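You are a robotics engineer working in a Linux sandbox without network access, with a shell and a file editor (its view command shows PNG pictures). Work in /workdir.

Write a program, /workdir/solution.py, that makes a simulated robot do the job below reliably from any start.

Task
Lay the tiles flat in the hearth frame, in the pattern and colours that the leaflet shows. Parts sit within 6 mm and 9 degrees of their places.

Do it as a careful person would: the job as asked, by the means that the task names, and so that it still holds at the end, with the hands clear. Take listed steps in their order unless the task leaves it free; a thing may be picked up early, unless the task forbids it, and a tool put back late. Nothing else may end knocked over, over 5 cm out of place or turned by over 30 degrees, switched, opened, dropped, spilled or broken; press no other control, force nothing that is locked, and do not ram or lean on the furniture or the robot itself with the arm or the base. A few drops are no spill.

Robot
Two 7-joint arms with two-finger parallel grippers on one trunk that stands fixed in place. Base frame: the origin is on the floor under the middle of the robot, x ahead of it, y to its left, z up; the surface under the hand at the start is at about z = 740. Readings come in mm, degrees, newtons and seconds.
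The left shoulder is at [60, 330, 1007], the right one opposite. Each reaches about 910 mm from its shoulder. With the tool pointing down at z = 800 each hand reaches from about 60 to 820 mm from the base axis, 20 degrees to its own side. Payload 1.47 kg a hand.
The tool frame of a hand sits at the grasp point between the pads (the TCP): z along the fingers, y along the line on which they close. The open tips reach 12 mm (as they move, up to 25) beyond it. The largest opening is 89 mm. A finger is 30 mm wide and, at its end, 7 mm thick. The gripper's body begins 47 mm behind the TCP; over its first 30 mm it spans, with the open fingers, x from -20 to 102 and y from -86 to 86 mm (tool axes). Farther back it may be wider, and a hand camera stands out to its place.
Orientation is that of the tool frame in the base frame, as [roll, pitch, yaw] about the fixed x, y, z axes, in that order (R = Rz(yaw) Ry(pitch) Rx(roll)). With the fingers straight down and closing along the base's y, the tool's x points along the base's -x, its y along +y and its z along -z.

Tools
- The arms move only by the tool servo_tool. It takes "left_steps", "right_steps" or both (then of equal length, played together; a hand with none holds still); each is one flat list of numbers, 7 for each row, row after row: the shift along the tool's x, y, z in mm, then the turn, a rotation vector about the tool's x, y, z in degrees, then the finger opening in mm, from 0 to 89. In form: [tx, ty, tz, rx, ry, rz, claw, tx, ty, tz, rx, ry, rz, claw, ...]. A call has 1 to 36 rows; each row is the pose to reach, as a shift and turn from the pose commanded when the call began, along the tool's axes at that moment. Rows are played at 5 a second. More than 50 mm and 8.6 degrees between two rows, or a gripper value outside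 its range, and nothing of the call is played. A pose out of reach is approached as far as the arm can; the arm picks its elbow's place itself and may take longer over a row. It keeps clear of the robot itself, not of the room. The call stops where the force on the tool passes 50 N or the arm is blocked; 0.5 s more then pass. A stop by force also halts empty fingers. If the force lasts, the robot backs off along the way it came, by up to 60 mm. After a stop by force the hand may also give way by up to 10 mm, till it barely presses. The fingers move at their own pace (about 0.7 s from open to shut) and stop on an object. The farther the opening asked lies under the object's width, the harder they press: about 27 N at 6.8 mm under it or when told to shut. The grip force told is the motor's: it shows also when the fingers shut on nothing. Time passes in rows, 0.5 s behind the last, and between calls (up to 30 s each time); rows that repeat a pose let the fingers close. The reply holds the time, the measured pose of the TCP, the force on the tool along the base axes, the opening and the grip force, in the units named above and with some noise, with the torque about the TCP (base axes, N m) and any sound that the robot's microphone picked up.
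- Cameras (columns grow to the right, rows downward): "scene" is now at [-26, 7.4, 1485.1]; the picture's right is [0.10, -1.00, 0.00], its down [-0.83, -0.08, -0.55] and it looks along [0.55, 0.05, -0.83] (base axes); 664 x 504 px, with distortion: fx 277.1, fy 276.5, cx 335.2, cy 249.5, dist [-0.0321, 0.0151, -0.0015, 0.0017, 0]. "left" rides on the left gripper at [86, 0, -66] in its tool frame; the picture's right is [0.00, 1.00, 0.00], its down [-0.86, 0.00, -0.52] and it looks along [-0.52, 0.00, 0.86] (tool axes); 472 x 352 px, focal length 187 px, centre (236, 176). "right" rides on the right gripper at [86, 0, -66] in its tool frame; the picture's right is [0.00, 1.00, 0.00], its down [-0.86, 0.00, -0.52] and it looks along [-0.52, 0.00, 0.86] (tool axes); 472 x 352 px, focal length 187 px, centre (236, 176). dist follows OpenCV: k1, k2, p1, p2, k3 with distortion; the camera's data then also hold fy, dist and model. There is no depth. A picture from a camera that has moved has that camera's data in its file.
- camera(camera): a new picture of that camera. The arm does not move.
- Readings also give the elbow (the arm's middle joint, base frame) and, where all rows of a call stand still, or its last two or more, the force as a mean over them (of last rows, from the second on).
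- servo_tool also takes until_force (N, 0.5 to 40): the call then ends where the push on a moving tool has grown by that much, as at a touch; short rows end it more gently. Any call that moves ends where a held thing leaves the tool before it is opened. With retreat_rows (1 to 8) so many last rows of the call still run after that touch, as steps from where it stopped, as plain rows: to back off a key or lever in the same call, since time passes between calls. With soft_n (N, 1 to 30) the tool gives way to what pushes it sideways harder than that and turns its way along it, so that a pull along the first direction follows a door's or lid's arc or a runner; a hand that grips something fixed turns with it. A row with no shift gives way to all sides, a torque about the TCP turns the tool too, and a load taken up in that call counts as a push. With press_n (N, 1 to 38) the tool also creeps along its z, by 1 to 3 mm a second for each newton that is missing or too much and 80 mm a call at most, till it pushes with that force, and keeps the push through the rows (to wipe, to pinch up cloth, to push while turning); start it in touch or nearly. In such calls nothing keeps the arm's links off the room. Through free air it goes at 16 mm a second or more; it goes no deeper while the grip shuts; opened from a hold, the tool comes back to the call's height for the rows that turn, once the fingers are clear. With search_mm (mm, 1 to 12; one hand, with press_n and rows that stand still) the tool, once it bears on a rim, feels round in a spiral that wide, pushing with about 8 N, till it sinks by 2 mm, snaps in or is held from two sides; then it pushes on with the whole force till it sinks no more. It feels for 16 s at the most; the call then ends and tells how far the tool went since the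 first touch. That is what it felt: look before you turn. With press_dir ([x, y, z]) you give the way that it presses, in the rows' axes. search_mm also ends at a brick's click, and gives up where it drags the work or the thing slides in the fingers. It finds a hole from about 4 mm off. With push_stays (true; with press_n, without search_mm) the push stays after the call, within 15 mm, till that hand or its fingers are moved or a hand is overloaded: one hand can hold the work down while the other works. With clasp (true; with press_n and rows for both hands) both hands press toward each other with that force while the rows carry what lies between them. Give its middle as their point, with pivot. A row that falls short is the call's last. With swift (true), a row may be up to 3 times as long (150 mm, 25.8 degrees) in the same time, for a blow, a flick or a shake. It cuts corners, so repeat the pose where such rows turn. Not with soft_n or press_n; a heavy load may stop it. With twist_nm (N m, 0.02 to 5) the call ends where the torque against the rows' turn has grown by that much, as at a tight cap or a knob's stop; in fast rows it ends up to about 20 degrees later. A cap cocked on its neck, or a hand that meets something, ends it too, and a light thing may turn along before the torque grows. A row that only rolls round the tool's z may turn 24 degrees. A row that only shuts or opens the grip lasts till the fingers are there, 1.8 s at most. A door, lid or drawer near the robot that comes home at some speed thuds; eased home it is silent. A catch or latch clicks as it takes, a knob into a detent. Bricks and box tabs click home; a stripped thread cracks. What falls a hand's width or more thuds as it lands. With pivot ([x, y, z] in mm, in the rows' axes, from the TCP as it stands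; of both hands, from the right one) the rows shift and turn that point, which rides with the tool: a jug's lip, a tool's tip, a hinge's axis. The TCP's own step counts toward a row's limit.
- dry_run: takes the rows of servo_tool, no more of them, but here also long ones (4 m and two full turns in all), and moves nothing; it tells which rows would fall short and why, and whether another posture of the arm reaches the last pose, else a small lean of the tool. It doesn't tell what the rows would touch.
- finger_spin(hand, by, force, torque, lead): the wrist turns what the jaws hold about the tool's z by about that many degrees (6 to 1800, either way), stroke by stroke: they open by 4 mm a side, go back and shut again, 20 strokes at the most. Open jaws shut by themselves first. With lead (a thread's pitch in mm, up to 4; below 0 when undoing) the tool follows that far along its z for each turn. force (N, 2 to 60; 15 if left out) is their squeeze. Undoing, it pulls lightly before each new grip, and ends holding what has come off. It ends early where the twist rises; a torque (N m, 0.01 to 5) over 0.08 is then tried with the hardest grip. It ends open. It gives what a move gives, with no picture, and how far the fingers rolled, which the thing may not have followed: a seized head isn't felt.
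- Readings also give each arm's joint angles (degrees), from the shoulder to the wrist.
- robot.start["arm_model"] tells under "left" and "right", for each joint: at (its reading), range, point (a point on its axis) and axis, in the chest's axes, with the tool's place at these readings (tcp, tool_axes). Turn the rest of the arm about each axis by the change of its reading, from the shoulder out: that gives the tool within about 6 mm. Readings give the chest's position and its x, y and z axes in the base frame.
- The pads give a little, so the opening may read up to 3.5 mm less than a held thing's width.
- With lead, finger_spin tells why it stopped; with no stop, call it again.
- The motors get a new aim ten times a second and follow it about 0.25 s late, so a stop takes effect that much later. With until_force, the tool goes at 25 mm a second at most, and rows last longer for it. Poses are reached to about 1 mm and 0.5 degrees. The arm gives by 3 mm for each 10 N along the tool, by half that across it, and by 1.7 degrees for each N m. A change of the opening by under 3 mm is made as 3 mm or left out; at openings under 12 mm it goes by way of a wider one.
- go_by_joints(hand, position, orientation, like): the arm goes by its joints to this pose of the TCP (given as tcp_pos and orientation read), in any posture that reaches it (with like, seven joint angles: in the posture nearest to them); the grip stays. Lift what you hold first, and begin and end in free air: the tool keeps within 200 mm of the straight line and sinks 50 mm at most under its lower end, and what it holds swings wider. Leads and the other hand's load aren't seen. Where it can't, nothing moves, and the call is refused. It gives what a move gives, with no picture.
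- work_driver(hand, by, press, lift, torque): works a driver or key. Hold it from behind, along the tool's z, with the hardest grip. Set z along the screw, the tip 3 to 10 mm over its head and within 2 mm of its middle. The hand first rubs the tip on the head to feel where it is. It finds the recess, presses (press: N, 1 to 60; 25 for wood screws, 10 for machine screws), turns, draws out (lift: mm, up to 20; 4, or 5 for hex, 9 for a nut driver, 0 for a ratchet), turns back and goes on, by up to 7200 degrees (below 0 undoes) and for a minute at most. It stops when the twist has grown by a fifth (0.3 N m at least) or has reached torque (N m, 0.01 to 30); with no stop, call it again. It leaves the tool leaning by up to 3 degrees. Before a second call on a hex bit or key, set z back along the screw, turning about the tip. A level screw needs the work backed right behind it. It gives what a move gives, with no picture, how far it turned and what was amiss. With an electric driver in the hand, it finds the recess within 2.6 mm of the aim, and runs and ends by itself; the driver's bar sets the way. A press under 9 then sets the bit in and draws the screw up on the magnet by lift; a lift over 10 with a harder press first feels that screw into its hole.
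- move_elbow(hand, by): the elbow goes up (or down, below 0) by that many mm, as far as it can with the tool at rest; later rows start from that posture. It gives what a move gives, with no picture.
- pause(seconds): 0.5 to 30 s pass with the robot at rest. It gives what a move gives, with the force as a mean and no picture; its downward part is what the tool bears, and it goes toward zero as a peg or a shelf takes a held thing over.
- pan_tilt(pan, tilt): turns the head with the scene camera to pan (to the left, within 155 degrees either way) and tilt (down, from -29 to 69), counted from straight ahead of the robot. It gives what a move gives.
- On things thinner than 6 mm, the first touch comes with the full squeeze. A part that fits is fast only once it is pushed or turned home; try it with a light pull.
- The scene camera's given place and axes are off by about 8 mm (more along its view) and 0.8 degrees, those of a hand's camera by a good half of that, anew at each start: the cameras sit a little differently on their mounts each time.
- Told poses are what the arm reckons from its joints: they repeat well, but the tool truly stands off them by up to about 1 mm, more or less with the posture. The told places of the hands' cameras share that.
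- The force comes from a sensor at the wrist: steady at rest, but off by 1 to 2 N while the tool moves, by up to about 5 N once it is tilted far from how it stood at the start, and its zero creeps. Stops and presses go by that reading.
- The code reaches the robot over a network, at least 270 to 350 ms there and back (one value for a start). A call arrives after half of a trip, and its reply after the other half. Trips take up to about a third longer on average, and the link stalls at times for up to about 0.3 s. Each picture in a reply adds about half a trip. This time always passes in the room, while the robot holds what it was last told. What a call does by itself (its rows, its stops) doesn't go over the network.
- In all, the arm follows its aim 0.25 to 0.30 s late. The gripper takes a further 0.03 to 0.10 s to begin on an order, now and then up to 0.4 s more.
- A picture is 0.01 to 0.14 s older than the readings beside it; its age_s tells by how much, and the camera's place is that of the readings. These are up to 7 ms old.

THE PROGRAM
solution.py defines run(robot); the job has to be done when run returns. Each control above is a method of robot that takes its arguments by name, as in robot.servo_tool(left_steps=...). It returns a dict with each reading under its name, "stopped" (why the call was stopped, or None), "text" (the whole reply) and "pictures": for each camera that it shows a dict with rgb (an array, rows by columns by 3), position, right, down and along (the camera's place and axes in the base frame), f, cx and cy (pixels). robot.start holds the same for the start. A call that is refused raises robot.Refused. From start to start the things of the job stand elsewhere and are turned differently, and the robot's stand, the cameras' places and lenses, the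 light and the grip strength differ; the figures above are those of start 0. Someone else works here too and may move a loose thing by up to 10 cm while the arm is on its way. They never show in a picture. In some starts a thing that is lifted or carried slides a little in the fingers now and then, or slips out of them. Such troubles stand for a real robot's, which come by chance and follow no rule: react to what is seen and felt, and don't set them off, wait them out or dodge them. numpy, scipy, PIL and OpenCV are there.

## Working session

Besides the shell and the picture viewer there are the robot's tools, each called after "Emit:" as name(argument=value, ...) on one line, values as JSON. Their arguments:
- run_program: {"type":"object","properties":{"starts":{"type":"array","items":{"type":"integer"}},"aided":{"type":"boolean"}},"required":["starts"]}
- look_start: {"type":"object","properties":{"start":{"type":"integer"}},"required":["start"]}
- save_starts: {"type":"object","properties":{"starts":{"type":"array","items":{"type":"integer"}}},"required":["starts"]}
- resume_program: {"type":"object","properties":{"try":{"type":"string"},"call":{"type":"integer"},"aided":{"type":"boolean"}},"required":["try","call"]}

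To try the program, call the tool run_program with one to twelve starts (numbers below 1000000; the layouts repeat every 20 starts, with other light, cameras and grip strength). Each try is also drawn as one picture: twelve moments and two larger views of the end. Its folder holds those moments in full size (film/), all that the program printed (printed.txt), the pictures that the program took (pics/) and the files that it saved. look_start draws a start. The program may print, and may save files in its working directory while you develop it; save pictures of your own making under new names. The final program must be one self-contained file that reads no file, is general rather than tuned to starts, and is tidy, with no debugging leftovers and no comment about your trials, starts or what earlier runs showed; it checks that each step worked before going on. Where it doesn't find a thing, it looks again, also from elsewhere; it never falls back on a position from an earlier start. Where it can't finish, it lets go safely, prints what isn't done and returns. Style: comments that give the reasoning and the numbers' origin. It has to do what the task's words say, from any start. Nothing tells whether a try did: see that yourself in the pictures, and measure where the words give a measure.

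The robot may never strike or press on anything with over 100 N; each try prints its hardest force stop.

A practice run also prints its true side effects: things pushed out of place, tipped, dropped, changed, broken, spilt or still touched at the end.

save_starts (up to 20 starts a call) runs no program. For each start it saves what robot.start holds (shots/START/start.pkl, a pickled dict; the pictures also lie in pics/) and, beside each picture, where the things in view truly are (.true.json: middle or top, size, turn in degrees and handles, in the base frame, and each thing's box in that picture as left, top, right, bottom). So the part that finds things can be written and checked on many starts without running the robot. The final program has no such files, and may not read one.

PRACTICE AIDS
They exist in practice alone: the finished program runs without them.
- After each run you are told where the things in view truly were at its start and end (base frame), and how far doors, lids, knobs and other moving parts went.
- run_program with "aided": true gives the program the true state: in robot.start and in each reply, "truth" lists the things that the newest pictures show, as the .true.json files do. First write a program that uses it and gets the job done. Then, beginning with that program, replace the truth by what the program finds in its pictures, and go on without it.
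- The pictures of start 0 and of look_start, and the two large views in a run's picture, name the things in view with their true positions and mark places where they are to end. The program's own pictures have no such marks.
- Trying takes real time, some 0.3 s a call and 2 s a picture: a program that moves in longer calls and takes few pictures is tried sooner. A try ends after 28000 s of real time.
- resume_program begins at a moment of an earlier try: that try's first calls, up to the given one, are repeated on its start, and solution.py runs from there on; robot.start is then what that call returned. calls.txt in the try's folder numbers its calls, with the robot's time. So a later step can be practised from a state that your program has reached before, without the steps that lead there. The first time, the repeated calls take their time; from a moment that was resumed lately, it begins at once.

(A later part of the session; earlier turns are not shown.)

View /workdir/v/m0.png

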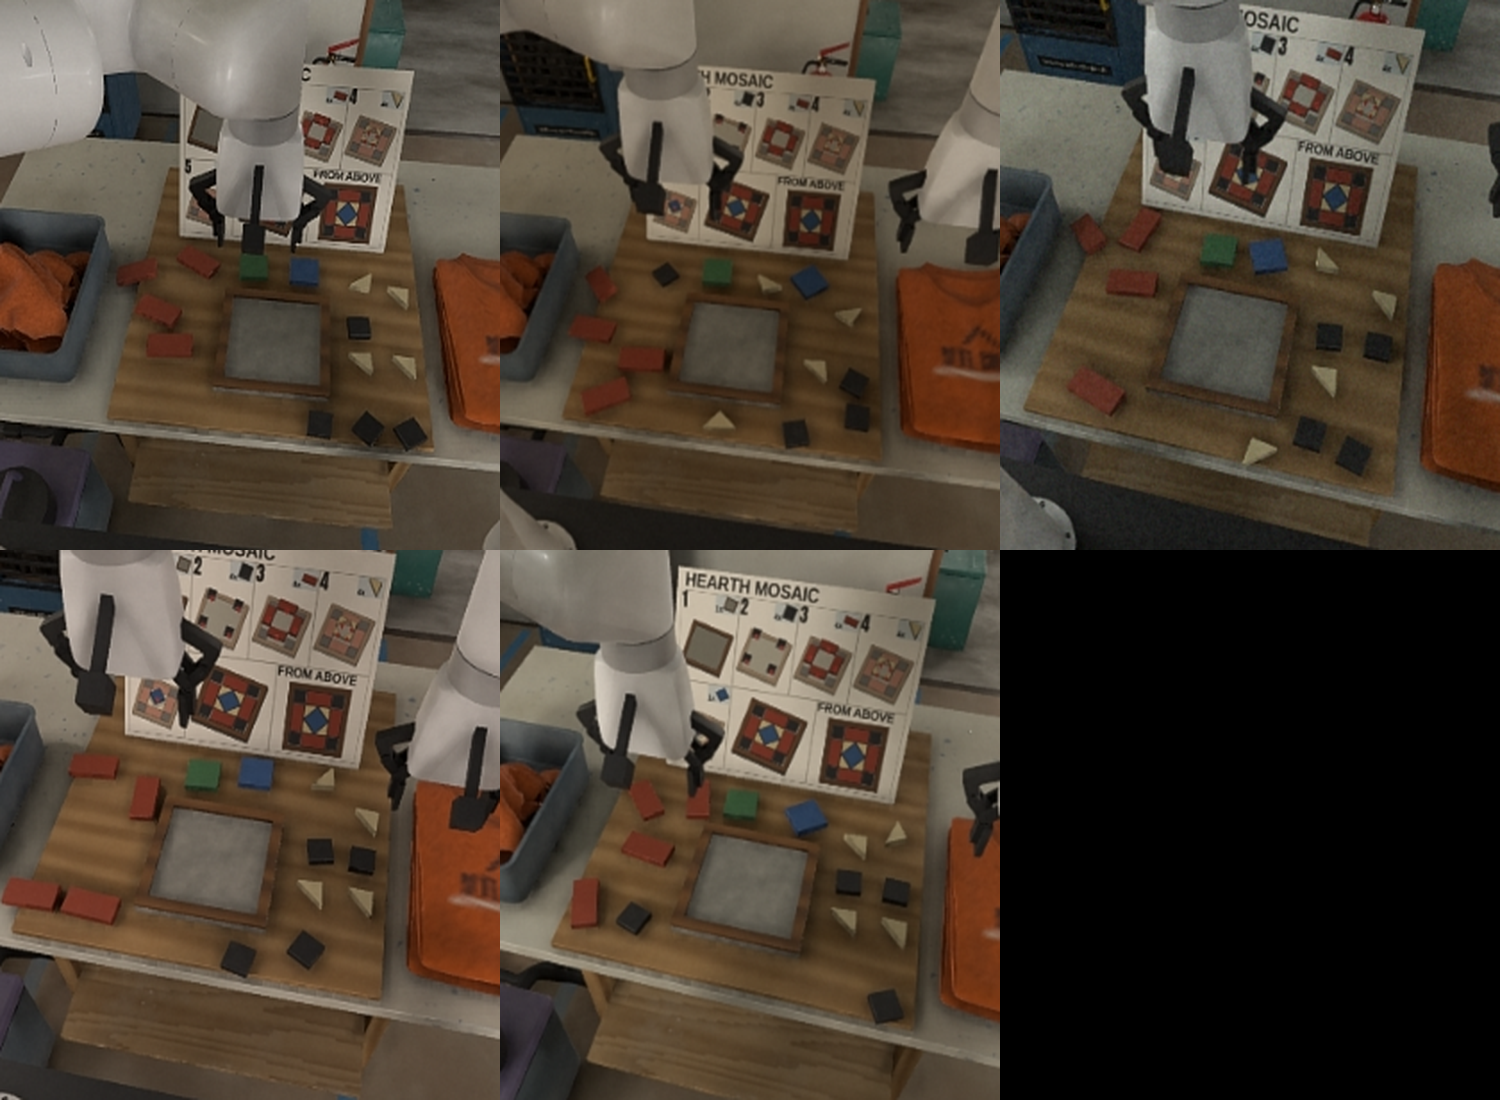

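View /workdir/v/m1.png

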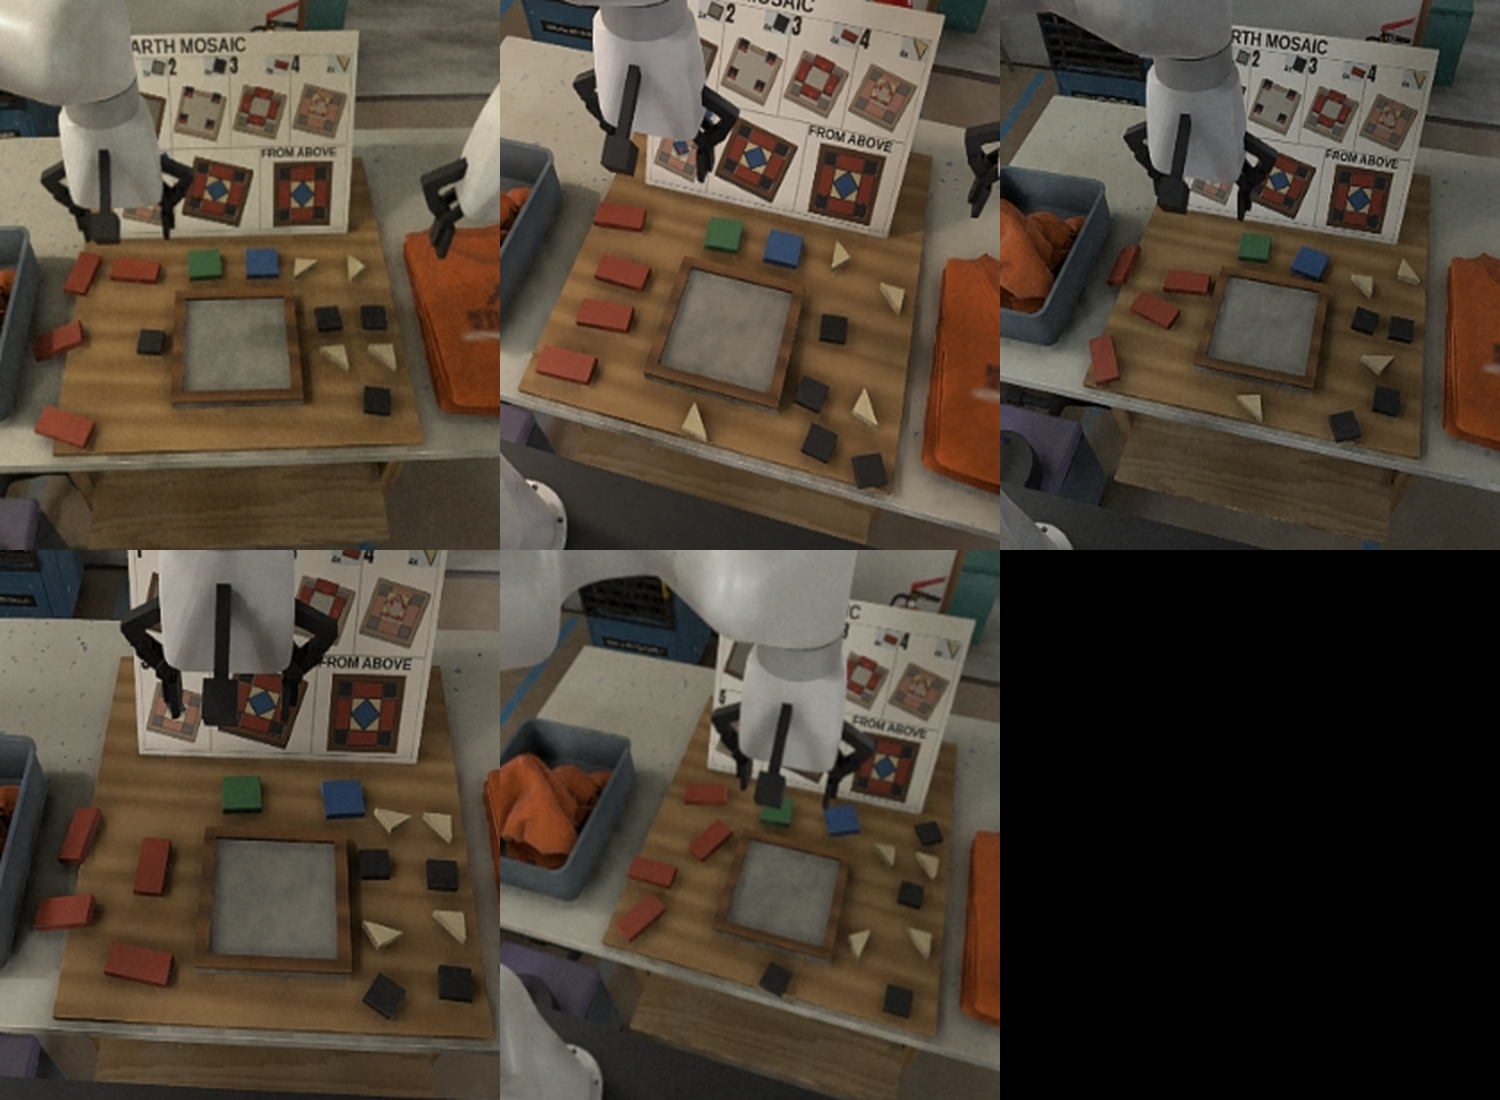

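View /workdir/v/m2.png

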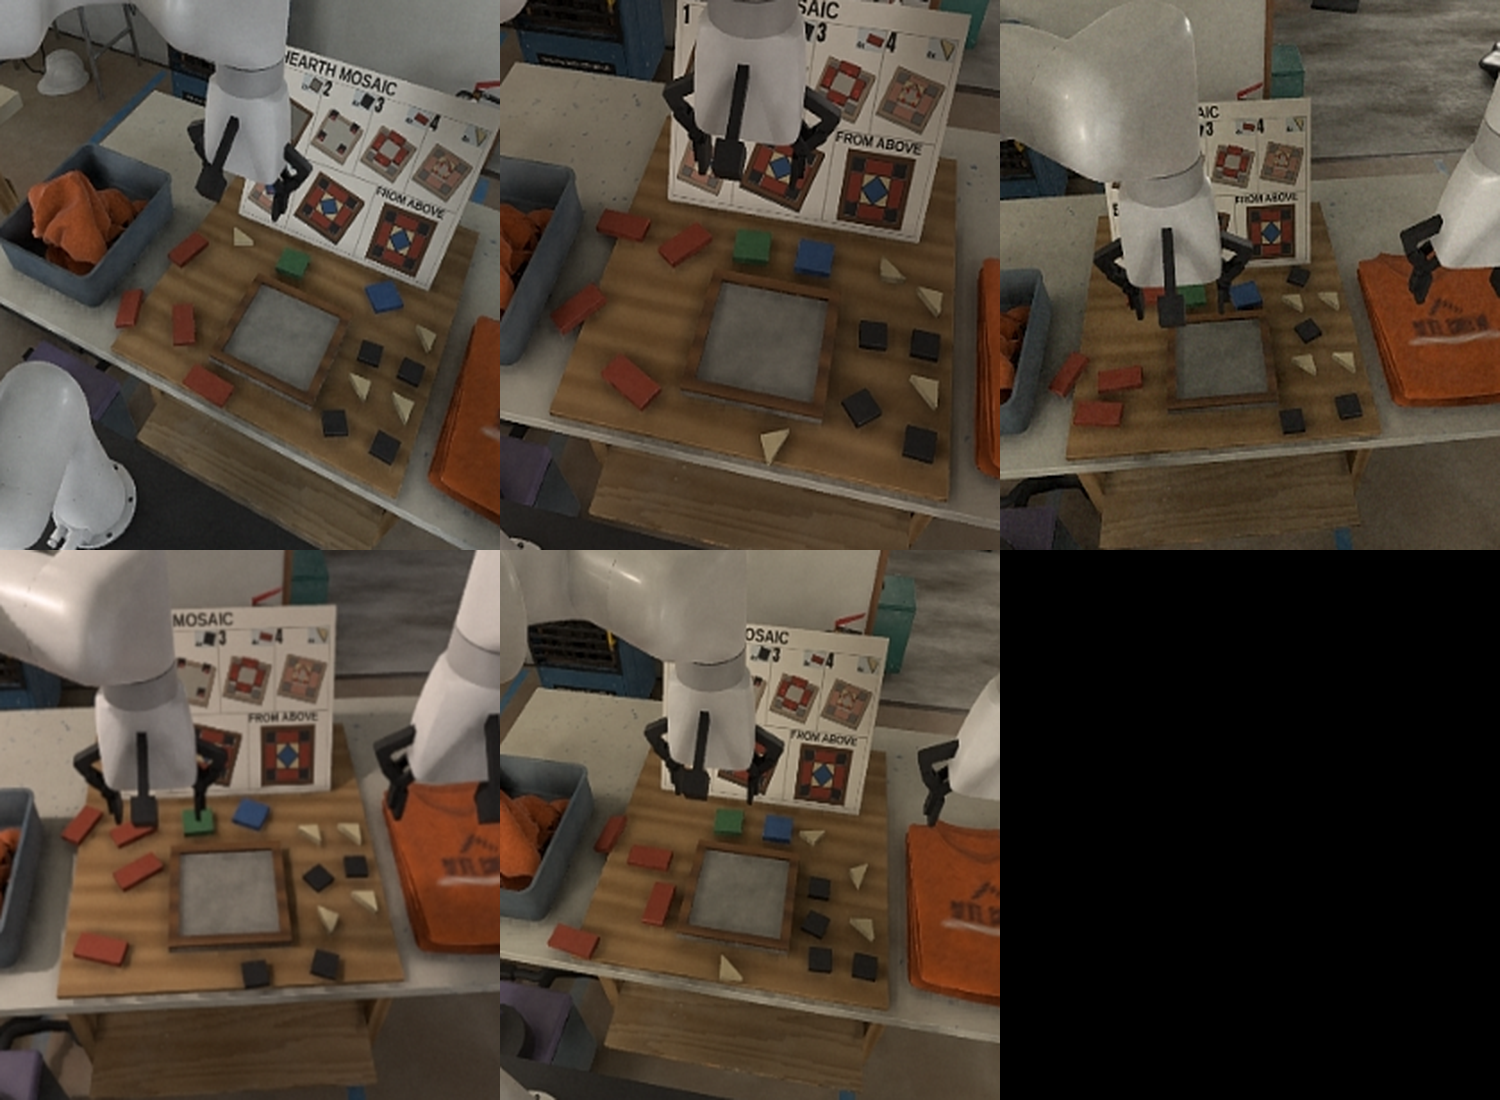

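View /workdir/v/m3.png

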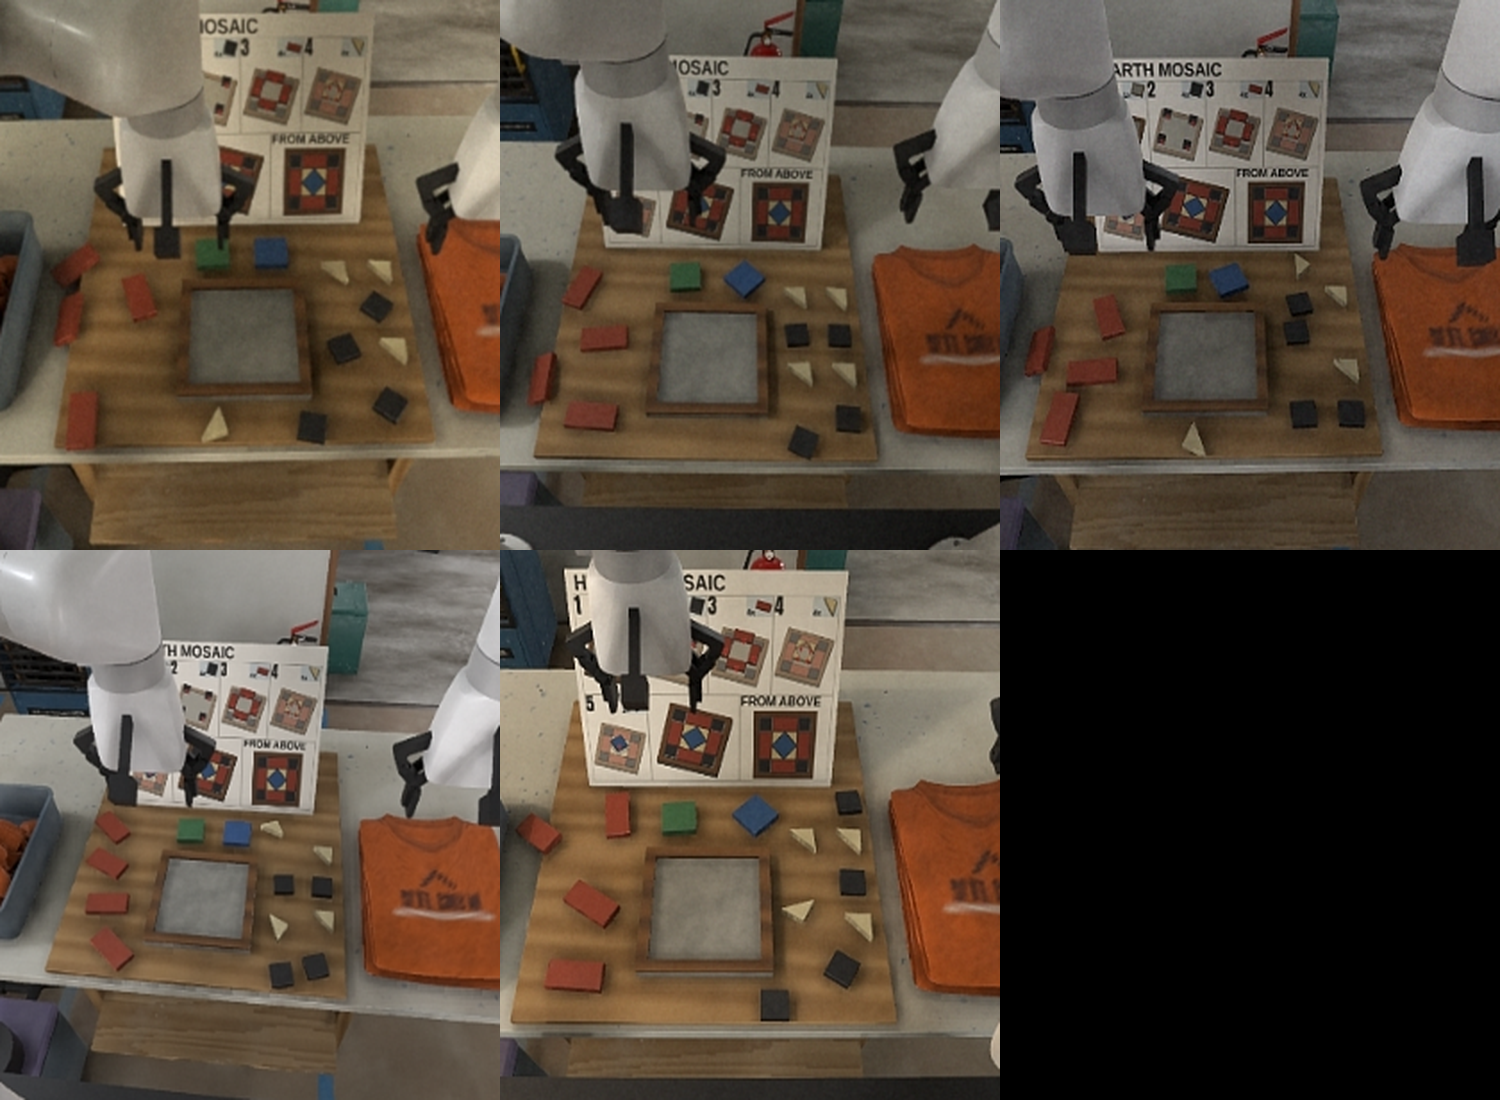

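```bash
cd /workdir; cat > truth.py <<'E'
import json
def things(s):
    T={}
    for c in ['scene','left','right']:
        for t in json.load(open(f'/workdir/shots/{s}/pics/000_{c}.true.json'))['things']:
            T[(t['name'],tuple(t['centre']))]=t
    return [T[k] for k in sorted(T)]
E
python3 -c "
from truth import *
import numpy as np,pickle
names={}
for s in range(20):
    T=things(s)
    f=[t for t in T if t['name']=='hearth frame'][0]
    d=pickle.load(open(f'shots/{s}/start.pkl','rb'))
    print(s,f['centre'],f['yaw'],len([t for t in T if 'tile' in t['name']]),d['left_tcp_pos'],d['right_tcp_pos'],d['left_orientation'],d['right_orientation'],d['head pan, tilt'],d['chest position'],d['pictures']['left']['f'],d['pictures']['right']['f'])
    for t in T:
        r=np.array(t['centre'])-f['centre']
        names.setdefault(t['name'],[]).append(r)
        if t['tilt']: print('      tilt',t['name'],r,t['yaw'],t['tilt'],t['foot_top_z'])
for n,v in names.items():
    v=np.array(v);print(n,len(v),v.min(0),v.max(0))
"
grep -v tile v/all.txt | grep -v -e frame -e board -e shirt -e '---' | head -20

```

```text
0 [490.0, -10.0, 761.0] -90.0 13 [461.8, 27.4, 1021.9] [404.5, -348.7, 1031.3] [180.0, 0.0, 179.9] [180.0, 0.0, 179.9] [5.5, 56.4] [0.1, 0.1, 1006.9] 186.6 186.6
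      tilt oblong tile [128. 279.  -5.] -80.0 14 [740.0, 773.0]
1 [440.0, 90.0, 761.0] -90.0 14 [436.0, 155.1, 1066.0] [423.8, -186.4, 1056.6] [180.0, 0.1, 179.9] [-180.0, 0.1, 179.9] [7.0, 57.9] [0.1, 0.1, 1006.9] 186.6 186.6
      tilt oblong tile [106. 276.  -4.] 41.0 16 [740.0, 774.0]
2 [390.0, 140.0, 761.0] -90.0 14 [432.4, 165.8, 1044.2] [419.8, -195.0, 1071.5] [179.9, -0.1, -180.0] [-180.0, 0.0, 179.9] [12.8, 58.9] [-0.0, 0.1, 1007.0] 186.6 186.6
      tilt oblong tile [146. 280.  -5.] 46.0 14 [740.0, 772.0]
3 [490.0, 140.0, 761.0] -90.0 13 [421.2, 191.4, 1088.4] [442.0, -137.5, 998.9] [180.0, 0.1, 179.8] [-180.0, 0.1, 179.9] [10.2, 57.9] [-0.0, -0.1, 1007.0] 186.6 186.6
4 [540.0, 140.0, 761.0] -90.0 14 [478.5, 243.4, 1005.1] [429.3, -172.8, 1046.5] [180.0, 0.0, 180.0] [-180.0, 0.1, 179.9] [13.8, 52.7] [0.1, 0.1, 1007.0] 186.6 186.6
5 [490.0, -10.0, 761.0] -90.0 14 [485.2, 120.8, 1004.9] [377.3, -268.0, 1078.1] [-180.0, 0.0, 180.0] [180.0, 0.0, -180.0] [-2.2, 55.7] [-0.3, -0.0, 1006.9] 186.6 186.6
      tilt oblong tile [ 20. 284.  -6.] 103.0 12 [740.0, 771.0]
6 [390.0, 140.0, 761.0] -90.0 14 [408.0, 218.8, 1037.6] [430.9, -169.5, 1048.4] [-180.0, 0.0, -180.0] [-180.0, 0.1, 179.9] [14.7, 60.7] [-0.2, -0.1, 1006.9] 186.6 186.6
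7 [490.0, 90.0, 761.0] -90.0 13 [434.0, 160.7, 1053.9] [492.1, -299.7, 995.7] [-180.0, 0.0, -180.0] [180.0, 0.0, 179.8] [13.1, 56.2] [0.0, 0.1, 1006.9] 186.6 186.6
      tilt oblong tile [ 72. 279.  -6.] 178.0 25 [740.0, 769.0]
8 [390.0, -10.0, 761.0] -90.0 13 [389.5, 39.9, 1081.7] [433.0, -444.4, 1066.7] [180.0, 0.0, 179.9] [-180.0, 0.0, -179.9] [3.0, 60.1] [-0.0, 0.1, 1007.0] 186.6 186.6
      tilt oblong tile [-29. 277.  -4.] -92.0 16 [740.0, 774.0]
      tilt oblong tile [ 85. 276.  -5.] -11.0 23 [740.0, 773.0]
9 [440.0, 90.0, 761.0] -90.0 13 [381.0, 91.2, 1058.0] [396.2, -239.4, 1046.5] [179.9, 0.0, -180.0] [180.0, 0.1, 180.0] [16.4, 57.6] [0.1, 0.0, 1007.0] 186.6 186.6
10 [440.0, 190.0, 761.0] -90.0 14 [434.1, 265.2, 1030.2] [441.9, -137.7, 1062.9] [-180.0, 0.0, 180.0] [-180.0, -0.1, 179.9] [27.7, 57.4] [-0.2, -0.1, 1006.9] 186.6 186.6
      tilt oblong tile [-78. 282.  -6.] 24.0 16 [740.0, 770.0]
11 [440.0, 90.0, 761.0] -90.0 13 [447.4, 116.4, 1047.2] [462.0, -257.9, 1011.5] [-180.0, 0.0, 179.9] [-179.9, 0.1, 180.0] [12.2, 57.2] [0.0, 0.0, 1007.0] 186.6 186.6
      tilt oblong tile [ -2. 284.  -6.] 141.0 13 [740.0, 771.0]
12 [540.0, -10.0, 761.0] -90.0 13 [390.2, 33.6, 1064.3] [360.9, -289.9, 1089.7] [179.9, -0.1, 179.9] [-180.0, 0.0, 180.0] [-4.4, 51.6] [0.1, 0.0, 1007.2] 186.6 186.6
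      tilt oblong tile [ -3. 282.  -6.] 148.0 15 [740.0, 771.0]
13 [540.0, -10.0, 761.0] -90.0 14 [457.1, 72.4, 1029.2] [394.4, -241.8, 1081.2] [-180.0, 0.0, 179.9] [180.0, 0.0, 180.0] [-3.7, 52.6] [-0.1, 0.1, 1007.1] 186.6 186.6
14 [490.0, 90.0, 761.0] -90.0 14 [447.0, 118.1, 1034.3] [417.3, -200.2, 1068.0] [-180.0, -0.1, 179.9] [179.8, 0.2, 180.0] [9.8, 54.8] [-0.1, 0.2, 1006.9] 186.6 186.6
      tilt oblong tile [ 95. 280.  -6.] -8.0 21 [740.0, 770.0]
15 [490.0, -10.0, 761.0] -90.0 14 [458.3, 65.9, 997.3] [420.7, -268.4, 1026.9] [180.0, 0.0, 180.0] [180.0, 0.0, 179.9] [-1.1, 56.0] [0.0, -0.1, 1006.9] 186.6 186.6
      tilt oblong tile [ 40. 277.  -6.] 180.0 30 [740.0, 770.0]
      tilt oblong tile [143. 282.  -5.] -52.0 13 [740.0, 772.0]
16 [390.0, 40.0, 761.0] -90.0 14 [380.1, 94.0, 1082.8] [389.2, -250.3, 1084.3] [180.0, 0.0, 179.9] [179.9, 0.1, -180.0] [-0.7, 59.5] [0.1, -0.0, 1006.9] 186.6 186.6
      tilt oblong tile [-37. 278.  -6.] 2.0 26 [740.0, 770.0]
17 [490.0, 40.0, 761.0] -90.0 14 [441.8, 138.0, 1055.6] [408.1, -218.4, 1074.4] [180.0, 0.0, 179.9] [180.0, 0.0, 179.9] [-1.0, 54.5] [0.0, 0.0, 1007.1] 186.6 186.6
      tilt oblong tile [ 18. 281.  -7.] 180.0 25 [740.0, 768.0]
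18 [490.0, 140.0, 761.0] -90.0 13 [430.2, 172.7, 1069.4] [416.8, -201.0, 1085.6] [180.0, 0.1, -180.0] [180.0, 0.0, 179.9] [6.0, 54.6] [0.1, 0.1, 1007.0] 186.6 186.6Traceback (most recent call last):
  File "<string>", line 7, in <module>
    f=[t for t in T if t['name']=='hearth frame'][0]
      ~~~~~~~~~~~~~~~~~~~~~~~~~~~~~~~~~~~~~~~~~~~^^^
IndexError: list index out of range
```

Emit:
look_start(start=4)

```text
time: 0.0
left_tcp_pos: [478.5, 243.4, 1005.1]
left_orientation: [180.0, 0.0, 180.0]
left_wrist_force: [0.0, 0.0, 0.0]
left_ft_torque: [0.0, 0.0, 0.0]
left_finger_gap: 88.8
left_gripper_force: 0.1
left_joint angles: [78.9, -20.5, -59.5, 120.2, -18.5, 71.5, -152.9]
left_elbow: [90.0, 415.3, 1291.0]
right_tcp_pos: [429.3, -172.8, 1046.5]
right_orientation: [-180.0, 0.1, 179.9]
right_wrist_force: [0.0, 0.0, 0.0]
right_ft_torque: [0.0, 0.0, 0.0]
right_finger_gap: 88.8
right_gripper_force: 0.1
right_joint angles: [84.3, -26.2, -50.2, 118.8, -20.2, 79.3, -138.9]
right_elbow: [90.1, -433.1, 1285.0]
chest position: [0.1, 0.1, 1007.0]
chest axes: [[1.0, -0.0004, 0.0], [0.0004, 1.0, 0.0], [0.0, 0.0, 1.0]]
head pan, tilt: [13.8, 52.7]
pictures: runs/002_start4/pics/000_scene.png, runs/002_start4/pics/000_right.png, runs/002_start4/pics/000_left.png
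```

View /workdir/runs/002_start4/pics/000_scene.png

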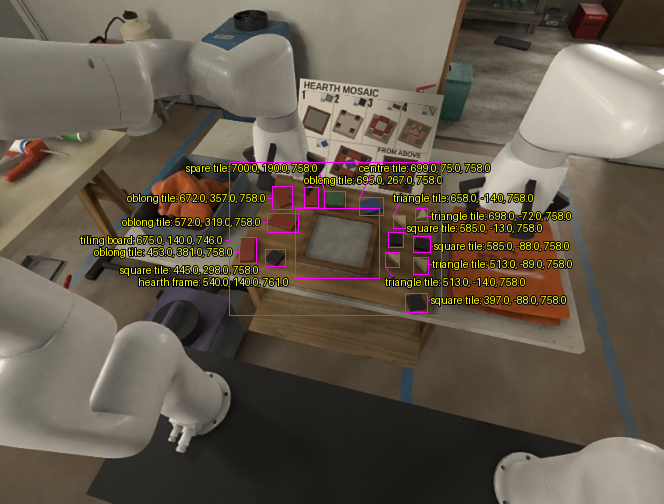

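```bash
cd /workdir; ls -R runs | head -30; python3 -c "
from truth import *
import numpy as np,pickle
names={}
for s in range(19):
    T=things(s)
    f=[t for t in T if t['name']=='hearth frame'][0]
    for t in T:
        r=np.array(t['centre'])-f['centre']
        names.setdefault(t['name'],[]).append(r)
for n,v in names.items():
    v=np.array(v);print(n,len(v),v.min(0),v.max(0))
for t in things(19): print(t)
"

```

```text
runs:
002_start4

runs/002_start4:
pics

runs/002_start4/pics:
000_left.json
000_left.png
000_right.json
000_right.png
000_scene.json
000_scene.png
centre tile 19 [ 147. -137.   -3.] [181. -33.  -3.]
folded orange t-shirt 18 [  61. -448.  -12.] [  67. -443.    8.]
hearth frame 19 [0. 0. 0.] [0. 0. 0.]
oblong tile 76 [-142.   74.   -7.] [172. 284.  -3.]
square tile 76 [-145. -235.   -3.] [188. 158.  -3.]
tiling board 9 [135.   0. -15.] [135.   0. -15.]
triangle tile 76 [-153. -238.   -3.] [191. 170.  -3.]
spare tile 11 [160.  50.  -3.] [160.  50.  -3.]
{'name': 'centre tile', 'centre': [556.0, -38.0, 758.0], 'size': [56.0, 56.0, 13.0], 'yaw': 133.0, 'tilt': 0, 'foot_top_z': [752.0, 765.0], 'box': [370, 167, 410, 201]}
{'name': 'folded orange t-shirt', 'centre': [451.0, -407.0, 769.0], 'size': [286.0, 372.0, 20.0], 'yaw': -89.0, 'tilt': 0, 'foot_top_z': [760.0, 779.0], 'box': [87, 0, 304, 211]}
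{'name': 'folded orange t-shirt', 'centre': [457.0, -403.0, 749.0], 'size': [286.0, 372.0, 20.0], 'yaw': -91.0, 'tilt': 0, 'foot_top_z': [736.0, 762.0], 'box': [288, 2, 310, 133]}
{'name': 'oblong tile', 'centre': [290.0, 225.0, 758.0], 'size': [80.0, 39.0, 13.0], 'yaw': -94.0, 'tilt': 0, 'foot_top_z': [752.0, 765.0]}
{'name': 'oblong tile', 'centre': [399.0, 216.0, 758.0], 'size': [80.0, 39.0, 13.0], 'yaw': 58.0, 'tilt': 0, 'foot_top_z': [752.0, 765.0]}
{'name': 'oblong tile', 'centre': [523.0, 322.0, 756.0], 'size': [80.0, 39.0, 13.0], 'yaw': 51.0, 'tilt': 13, 'foot_top_z': [740.0, 772.0]}
{'name': 'oblong tile', 'centre': [556.0, 193.0, 758.0], 'size': [80.0, 39.0, 13.0], 'yaw': 8.0, 'tilt': 0, 'foot_top_z': [752.0, 765.0]}
{'name': 'spare tile', 'centre': [550.0, 90.0, 758.0], 'size': [56.0, 56.0, 13.0], 'yaw': -86.0, 'tilt': 0, 'foot_top_z': [752.0, 765.0], 'box': [430, 170, 472, 196]}
{'name': 'square tile', 'centre': [250.0, -59.0, 758.0], 'size': [39.0, 39.0, 13.0], 'yaw': -1.0, 'tilt': 0, 'foot_top_z': [752.0, 765.0]}
{'name': 'square tile', 'centre': [300.0, -158.0, 758.0], 'size': [39.0, 39.0, 13.0], 'yaw': 147.0, 'tilt': 0, 'foot_top_z': [752.0, 765.0], 'box': [363, 0, 411, 52]}
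{'name': 'square tile', 'centre': [435.0, -188.0, 758.0], 'size': [39.0, 39.0, 13.0], 'yaw': -92.0, 'tilt': 0, 'foot_top_z': [752.0, 765.0], 'box': [320, 113, 352, 138]}
{'name': 'square tile', 'centre': [582.0, -197.0, 758.0], 'size': [39.0, 39.0, 13.0], 'yaw': 96.0, 'tilt': 0, 'foot_top_z': [752.0, 765.0], 'box': [300, 184, 322, 203]}
{'name': 'triangle tile', 'centre': [363.0, -189.0, 758.0], 'size': [38.0, 38.0, 13.0], 'yaw': -92.0, 'tilt': 0, 'foot_top_z': [752.0, 765.0], 'box': [331, 64, 358, 93]}
{'name': 'triangle tile', 'centre': [395.0, -99.0, 758.0], 'size': [38.0, 38.0, 13.0], 'yaw': 151.0, 'tilt': 0, 'foot_top_z': [752.0, 765.0], 'box': [378, 85, 417, 108]}
{'name': 'triangle tile', 'centre': [508.0, -189.0, 758.0], 'size': [38.0, 38.0, 13.0], 'yaw': -94.0, 'tilt': 0, 'foot_top_z': [752.0, 765.0], 'box': [311, 152, 331, 173]}
{'name': 'triangle tile', 'centre': [508.0, -114.0, 758.0], 'size': [38.0, 38.0, 13.0], 'yaw': -87.0, 'tilt': 0, 'foot_top_z': [752.0, 765.0], 'box': [349, 154, 371, 174]}
```

```bash
cd /workdir; cat > solution.py <<'E'
import numpy as np, pickle, time
from scipy.spatial.transform import Rotation as Rot

def down(yaw, lean=0):
    return (Rot.from_euler('z', yaw, degrees=True)*Rot.from_euler('x',180,degrees=True)*Rot.from_euler('y',lean,degrees=True)).as_matrix()

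class Arm:
    def __init__(s, robot, side):
        s.robot=robot; s.side=side; s.take(robot.start); s.p=s.mp.copy(); s.R=s.mR.copy(); s.gap=89
    def take(s,r):
        s.r=r; s.mp=np.array(r[s.side+'_tcp_pos'],float); s.mR=Rot.from_euler('xyz',r[s.side+'_orientation'],degrees=True).as_matrix()
    def move(s,p,R=None,gap=None,step=35,hold=1,**kw):
        R=s.R if R is None else R; gap=s.gap if gap is None else gap
        d=s.R.T@(np.array(p,float)-s.p); w=Rot.from_matrix(s.R.T@R).as_rotvec(degrees=True)
        n=int(max(1,np.ceil(np.linalg.norm(d)/step),np.ceil(np.linalg.norm(w)/8)))
        rows=[]
        for i in list(range(1,n+1))+[n]*hold: rows+= list(d*i/n)+list(w*i/n)+[gap]
        r=s.robot.servo_tool(**{s.side+'_steps':[float(x) for x in rows]},**kw)
        s.take(r); s.gap=gap
        if r['stopped']: s.p=s.mp.copy(); s.R=s.mR.copy()
        else: s.p=np.array(p,float); s.R=R
        print('move',s.side,np.round(p,1),'->',s.mp,r[s.side+'_orientation'],'F',r[s.side+'_wrist_force'],'gap',r[s.side+'_finger_gap'],r[s.side+'_gripper_force'],'q',r[s.side+'_joint angles'],r['stopped'],list(r.get('pictures',{})),r['time'])
        return r

def run(robot):
    log=[]
    def snap(c,tag):
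        r=robot.camera(camera=c); log.append((tag,r)); return r
    L=Arm(robot,'left'); R=Arm(robot,'right')
    F=np.array([490,-10,0.])
    print(robot.start.keys())
    r=R.move([380,-450,1030]); print(r['text'])
    r=L.move([380,400,1030],down(200))
    r=snap('scene','scene'); print(r['text'])
    L.move(F+[0,0,1000],down(180))
    snap('left','over')
    L.move(F+[120,60,950],down(180,25)); snap('left','leaf1')
    L.move(F+[120,-60,950],down(180,25)); snap('left','leaf2')
    L.move(F+[140,-60,880],down(180,25)); snap('left','leaf3')
    L.move(F+[140,60,880],down(180,25)); snap('left','leaf4')
    L.move(F+[60,0,900],down(180))
    for yaw,z,rad in [(180,880,50),(180,830,40),(225,860,50),(270,880,50),(270,830,40),(315,860,50),(360,880,50),(405,860,50),(450,860,50),(360,860,50),(270,860,0),(180,860,0)]:
        Rm=down(yaw)
        L.move(F+[0,0,z]-Rm[:,0]*rad,Rm,hold=2); snap('left',f'cal{yaw}_{z}')
    try:
        for gap in [0,39,56]:
            L.move(F+[0,0,800],down(180),gap=gap,hold=4); snap('left',f'gap{gap}')
            r=L.move(F+[0,0,765],step=2,hold=0,until_force=3); print(r['text'])
            r=robot.pause(seconds=0.5); print(r['text'])
            L.move(F+[0,0,800])
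        L.move(F+[0,0,810],gap=0,hold=3)
        for off in [(-90,0),(-130,60)]:
            L.move(F+[*off,810])
            r=L.move(F+[*off,765+15*(off[1]==0)],step=2,hold=0,until_force=3)
            r=robot.pause(seconds=0.5); print(r['left_tcp_pos'],r['left_wrist_force'])
            L.move(F+[*off,810])
        L.move(F+[0,0,900],gap=89)
        L.move(F+[0,200,980],down(270)); snap('left','bin')
        r=robot.dry_run(left_steps=[0,0,0,0,0,100,89, 0,0,0,0,0,170,89]); print(r)
    finally:
        pickle.dump(log,open('log.pkl','wb'))
E
```

```text
(no output)
```

Emit:
run_program(starts=[0], aided=true)

```text
start 0: the program ran to its end; ended at 101 s after 66 calls; force stops 1, the hardest at 50 N; side effects: none; picture: runs/003_start0/film.png
truly, at the start (base frame, mm): square tile middle [349.0, -93.0, 758.0], turned -5.0 degrees; oblong tile middle [533.0, 209.0, 758.0], turned -110.0 degrees; triangle tile middle [463.0, -164.0, 758.0], turned -85.0 degrees; square tile middle [348.0, -240.0, 758.0], turned 121.0 degrees; oblong tile middle [465.0, 175.0, 758.0], turned -85.0 degrees; triangle tile middle [463.0, -239.0, 758.0], turned -92.0 degrees; square tile middle [535.0, -163.0, 758.0], turned -85.0 degrees; oblong tile middle [618.0, 269.0, 756.0], turned -80.0 degrees; triangle tile middle [639.0, -170.0, 758.0], turned 171.0 degrees; square tile middle [350.0, -172.0, 758.0], turned -129.0 degrees; oblong tile middle [652.0, 151.0, 758.0], turned 61.0 degrees; triangle tile middle [608.0, -239.0, 758.0], turned -94.0 degrees; centre tile middle [650.0, -60.0, 758.0], turned -90.0 degrees; hearth frame middle [490.0, -10.0, 761.0], turned -90.0 degrees; folded orange t-shirt middle [551.0, -458.0, 769.0], turned -89.0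 degrees; tiling board middle [625.0, -10.0, 746.0], turned -90.0 degrees
truly, at the end (base frame, mm): square tile middle [349.0, -93.0, 758.0], turned -5.0 degrees; oblong tile middle [533.0, 209.0, 758.0], turned -110.0 degrees; triangle tile middle [460.0, -187.0, 758.0], turned -110.0 degrees; square tile middle [348.0, -240.0, 758.0], turned 121.0 degrees; oblong tile middle [465.0, 175.0, 758.0], turned -85.0 degrees; triangle tile middle [463.0, -239.0, 758.0], turned -92.0 degrees; square tile middle [536.0, -195.0, 758.0], turned -89.0 degrees; oblong tile middle [618.0, 269.0, 756.0], turned -80.0 degrees; triangle tile middle [639.0, -170.0, 758.0], turned 171.0 degrees; square tile middle [350.0, -172.0, 758.0], turned -129.0 degrees; oblong tile middle [652.0, 151.0, 758.0], turned 61.0 degrees; triangle tile middle [608.0, -239.0, 758.0], turned -94.0 degrees; centre tile middle [650.0, -60.0, 758.0], turned -90.0 degrees; folded orange t-shirt middle [551.0, -458.0, 769.0], turned -89.0 degrees; spare tile middle [650.0, 40.0, 758.0], turned -86.0 degrees; orange t-shirt middle [508.0, 437.0, 788.0], its own corners (two of the hem, then the upper outer ends) [[516.0, 343.0, 747.0], [489.0, 447.0, 746.0], [637.0, 356.0, 756.0], [448.0, 367.0, 745.0]], the middle of its top edge [540.0, 547.0, 749.0], 12% lying open
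'name': 'square tile', 'centre': [349.0, -93.0, 758.0], 'size': [39.0, 39.0, 13.0], 'yaw': -5.0, 'tilt': 0, 'foot_top_z': [752.0, 765.0]}, {'name': 'oblong tile', 'centre': [533.0, 209.0, 758.0], 'size': [80.0, 39.0, 13.0], 'yaw': -110.0, 'tilt': 0, 'foot_top_z': [752.0, 765.0]}, {'name': 'triangle tile', 'centre': [460.0, -187.0, 758.0], 'size': [38.0, 38.0, 13.0], 'yaw': -110.0, 'tilt': 0, 'foot_top_z': [752.0, 765.0]}, {'name': 'square tile', 'centre': [348.0, -240.0, 758.0], 'size': [39.0, 39.0, 13.0], 'yaw': 121.0, 'tilt': 0, 'foot_top_z': [752.0, 765.0]}, {'name': 'oblong tile', 'centre': [465.0, 175.0, 758.0], 'size': [80.0, 39.0, 13.0], 'yaw': -85.0, 'tilt': 0, 'foot_top_z': [752.0, 765.0]}, {'name': 'triangle tile', 'centre': [463.0, -239.0, 758.0], 'size': [38.0, 38.0, 13.0], 'yaw': -92.0, 'tilt': 0, 'foot_top_z': [752.0, 765.0]}, {'name': 'square tile', 'centre': [536.0, -195.0, 758.0], 'size': [39.0, 39.0, 13.0], 'yaw': -89.0, 'tilt': 0, 'foot_top_z': [752.0, 765.0]}, {'name': 'oblong tile', 'centre': [618.0, 269.0, 756.0], 'size': [80.0, 39.0, 13.0], 'yaw': -80.0, 'tilt': 14, 'foot_top_z': [740.0, 773.0]}, {'name': 'triangle tile', 'centre': [639.0, -170.0, 758.0], 'size': [38.0, 38.0, 13.0], 'yaw': 171.0, 'tilt': 0, 'foot_top_z': [752.0, 765.0]}, {'name': 'square tile', 'centre': [350.0, -172.0, 758.0], 'size': [39.0, 39.0, 13.0], 'yaw': -129.0, 'tilt': 0, 'foot_top_z': [752.0, 765.0]}, {'name': 'oblong tile', 'centre': [652.0, 151.0, 758.0], 'size': [80.0, 39.0, 13.0], 'yaw': 61.0, 'tilt': 0, 'foot_top_z': [752.0, 765.0]}, {'name': 'triangle tile', 'centre': [608.0, -239.0, 758.0], 'size': [38.0, 38.0, 13.0], 'yaw': -94.0, 'tilt': 0, 'foot_top_z': [752.0, 765.0]}, {'name': 'centre tile', 'centre': [650.0, -60.0, 758.0], 'size': [56.0, 56.0, 13.0], 'yaw': -90.0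, 'tilt': 0, 'foot_top_z': [752.0, 765.0]}, {'name': 'folded orange t-shirt', 'centre': [551.0, -458.0, 769.0], 'size': [286.0, 372.0, 20.0], 'yaw': -89.0, 'tilt': 0, 'foot_top_z': [760.0, 779.0]}, {'name': 'spare tile', 'centre': [650.0, 40.0, 758.0], 'size': [56.0, 56.0, 13.0], 'yaw': -86.0, 'tilt': 0, 'foot_top_z': [752.0, 765.0]}, {'name': 'orange t-shirt', 'centre': [508.0, 437.0, 788.0], 'corners': [[437.0, 346.0, 747.0], [655.0, 372.0, 751.0], [609.0, 521.0, 746.0], [432.0, 500.0, 805.0]], 'top_z': 888.0, 'own_corners': [[516.0, 343.0, 747.0], [489.0, 447.0, 746.0], [637.0, 356.0, 756.0], [448.0, 367.0, 745.0]], 'lies_open': 0.12, 'neck': [540.0, 547.0, 749.0]}], 'pictures': {}}
```

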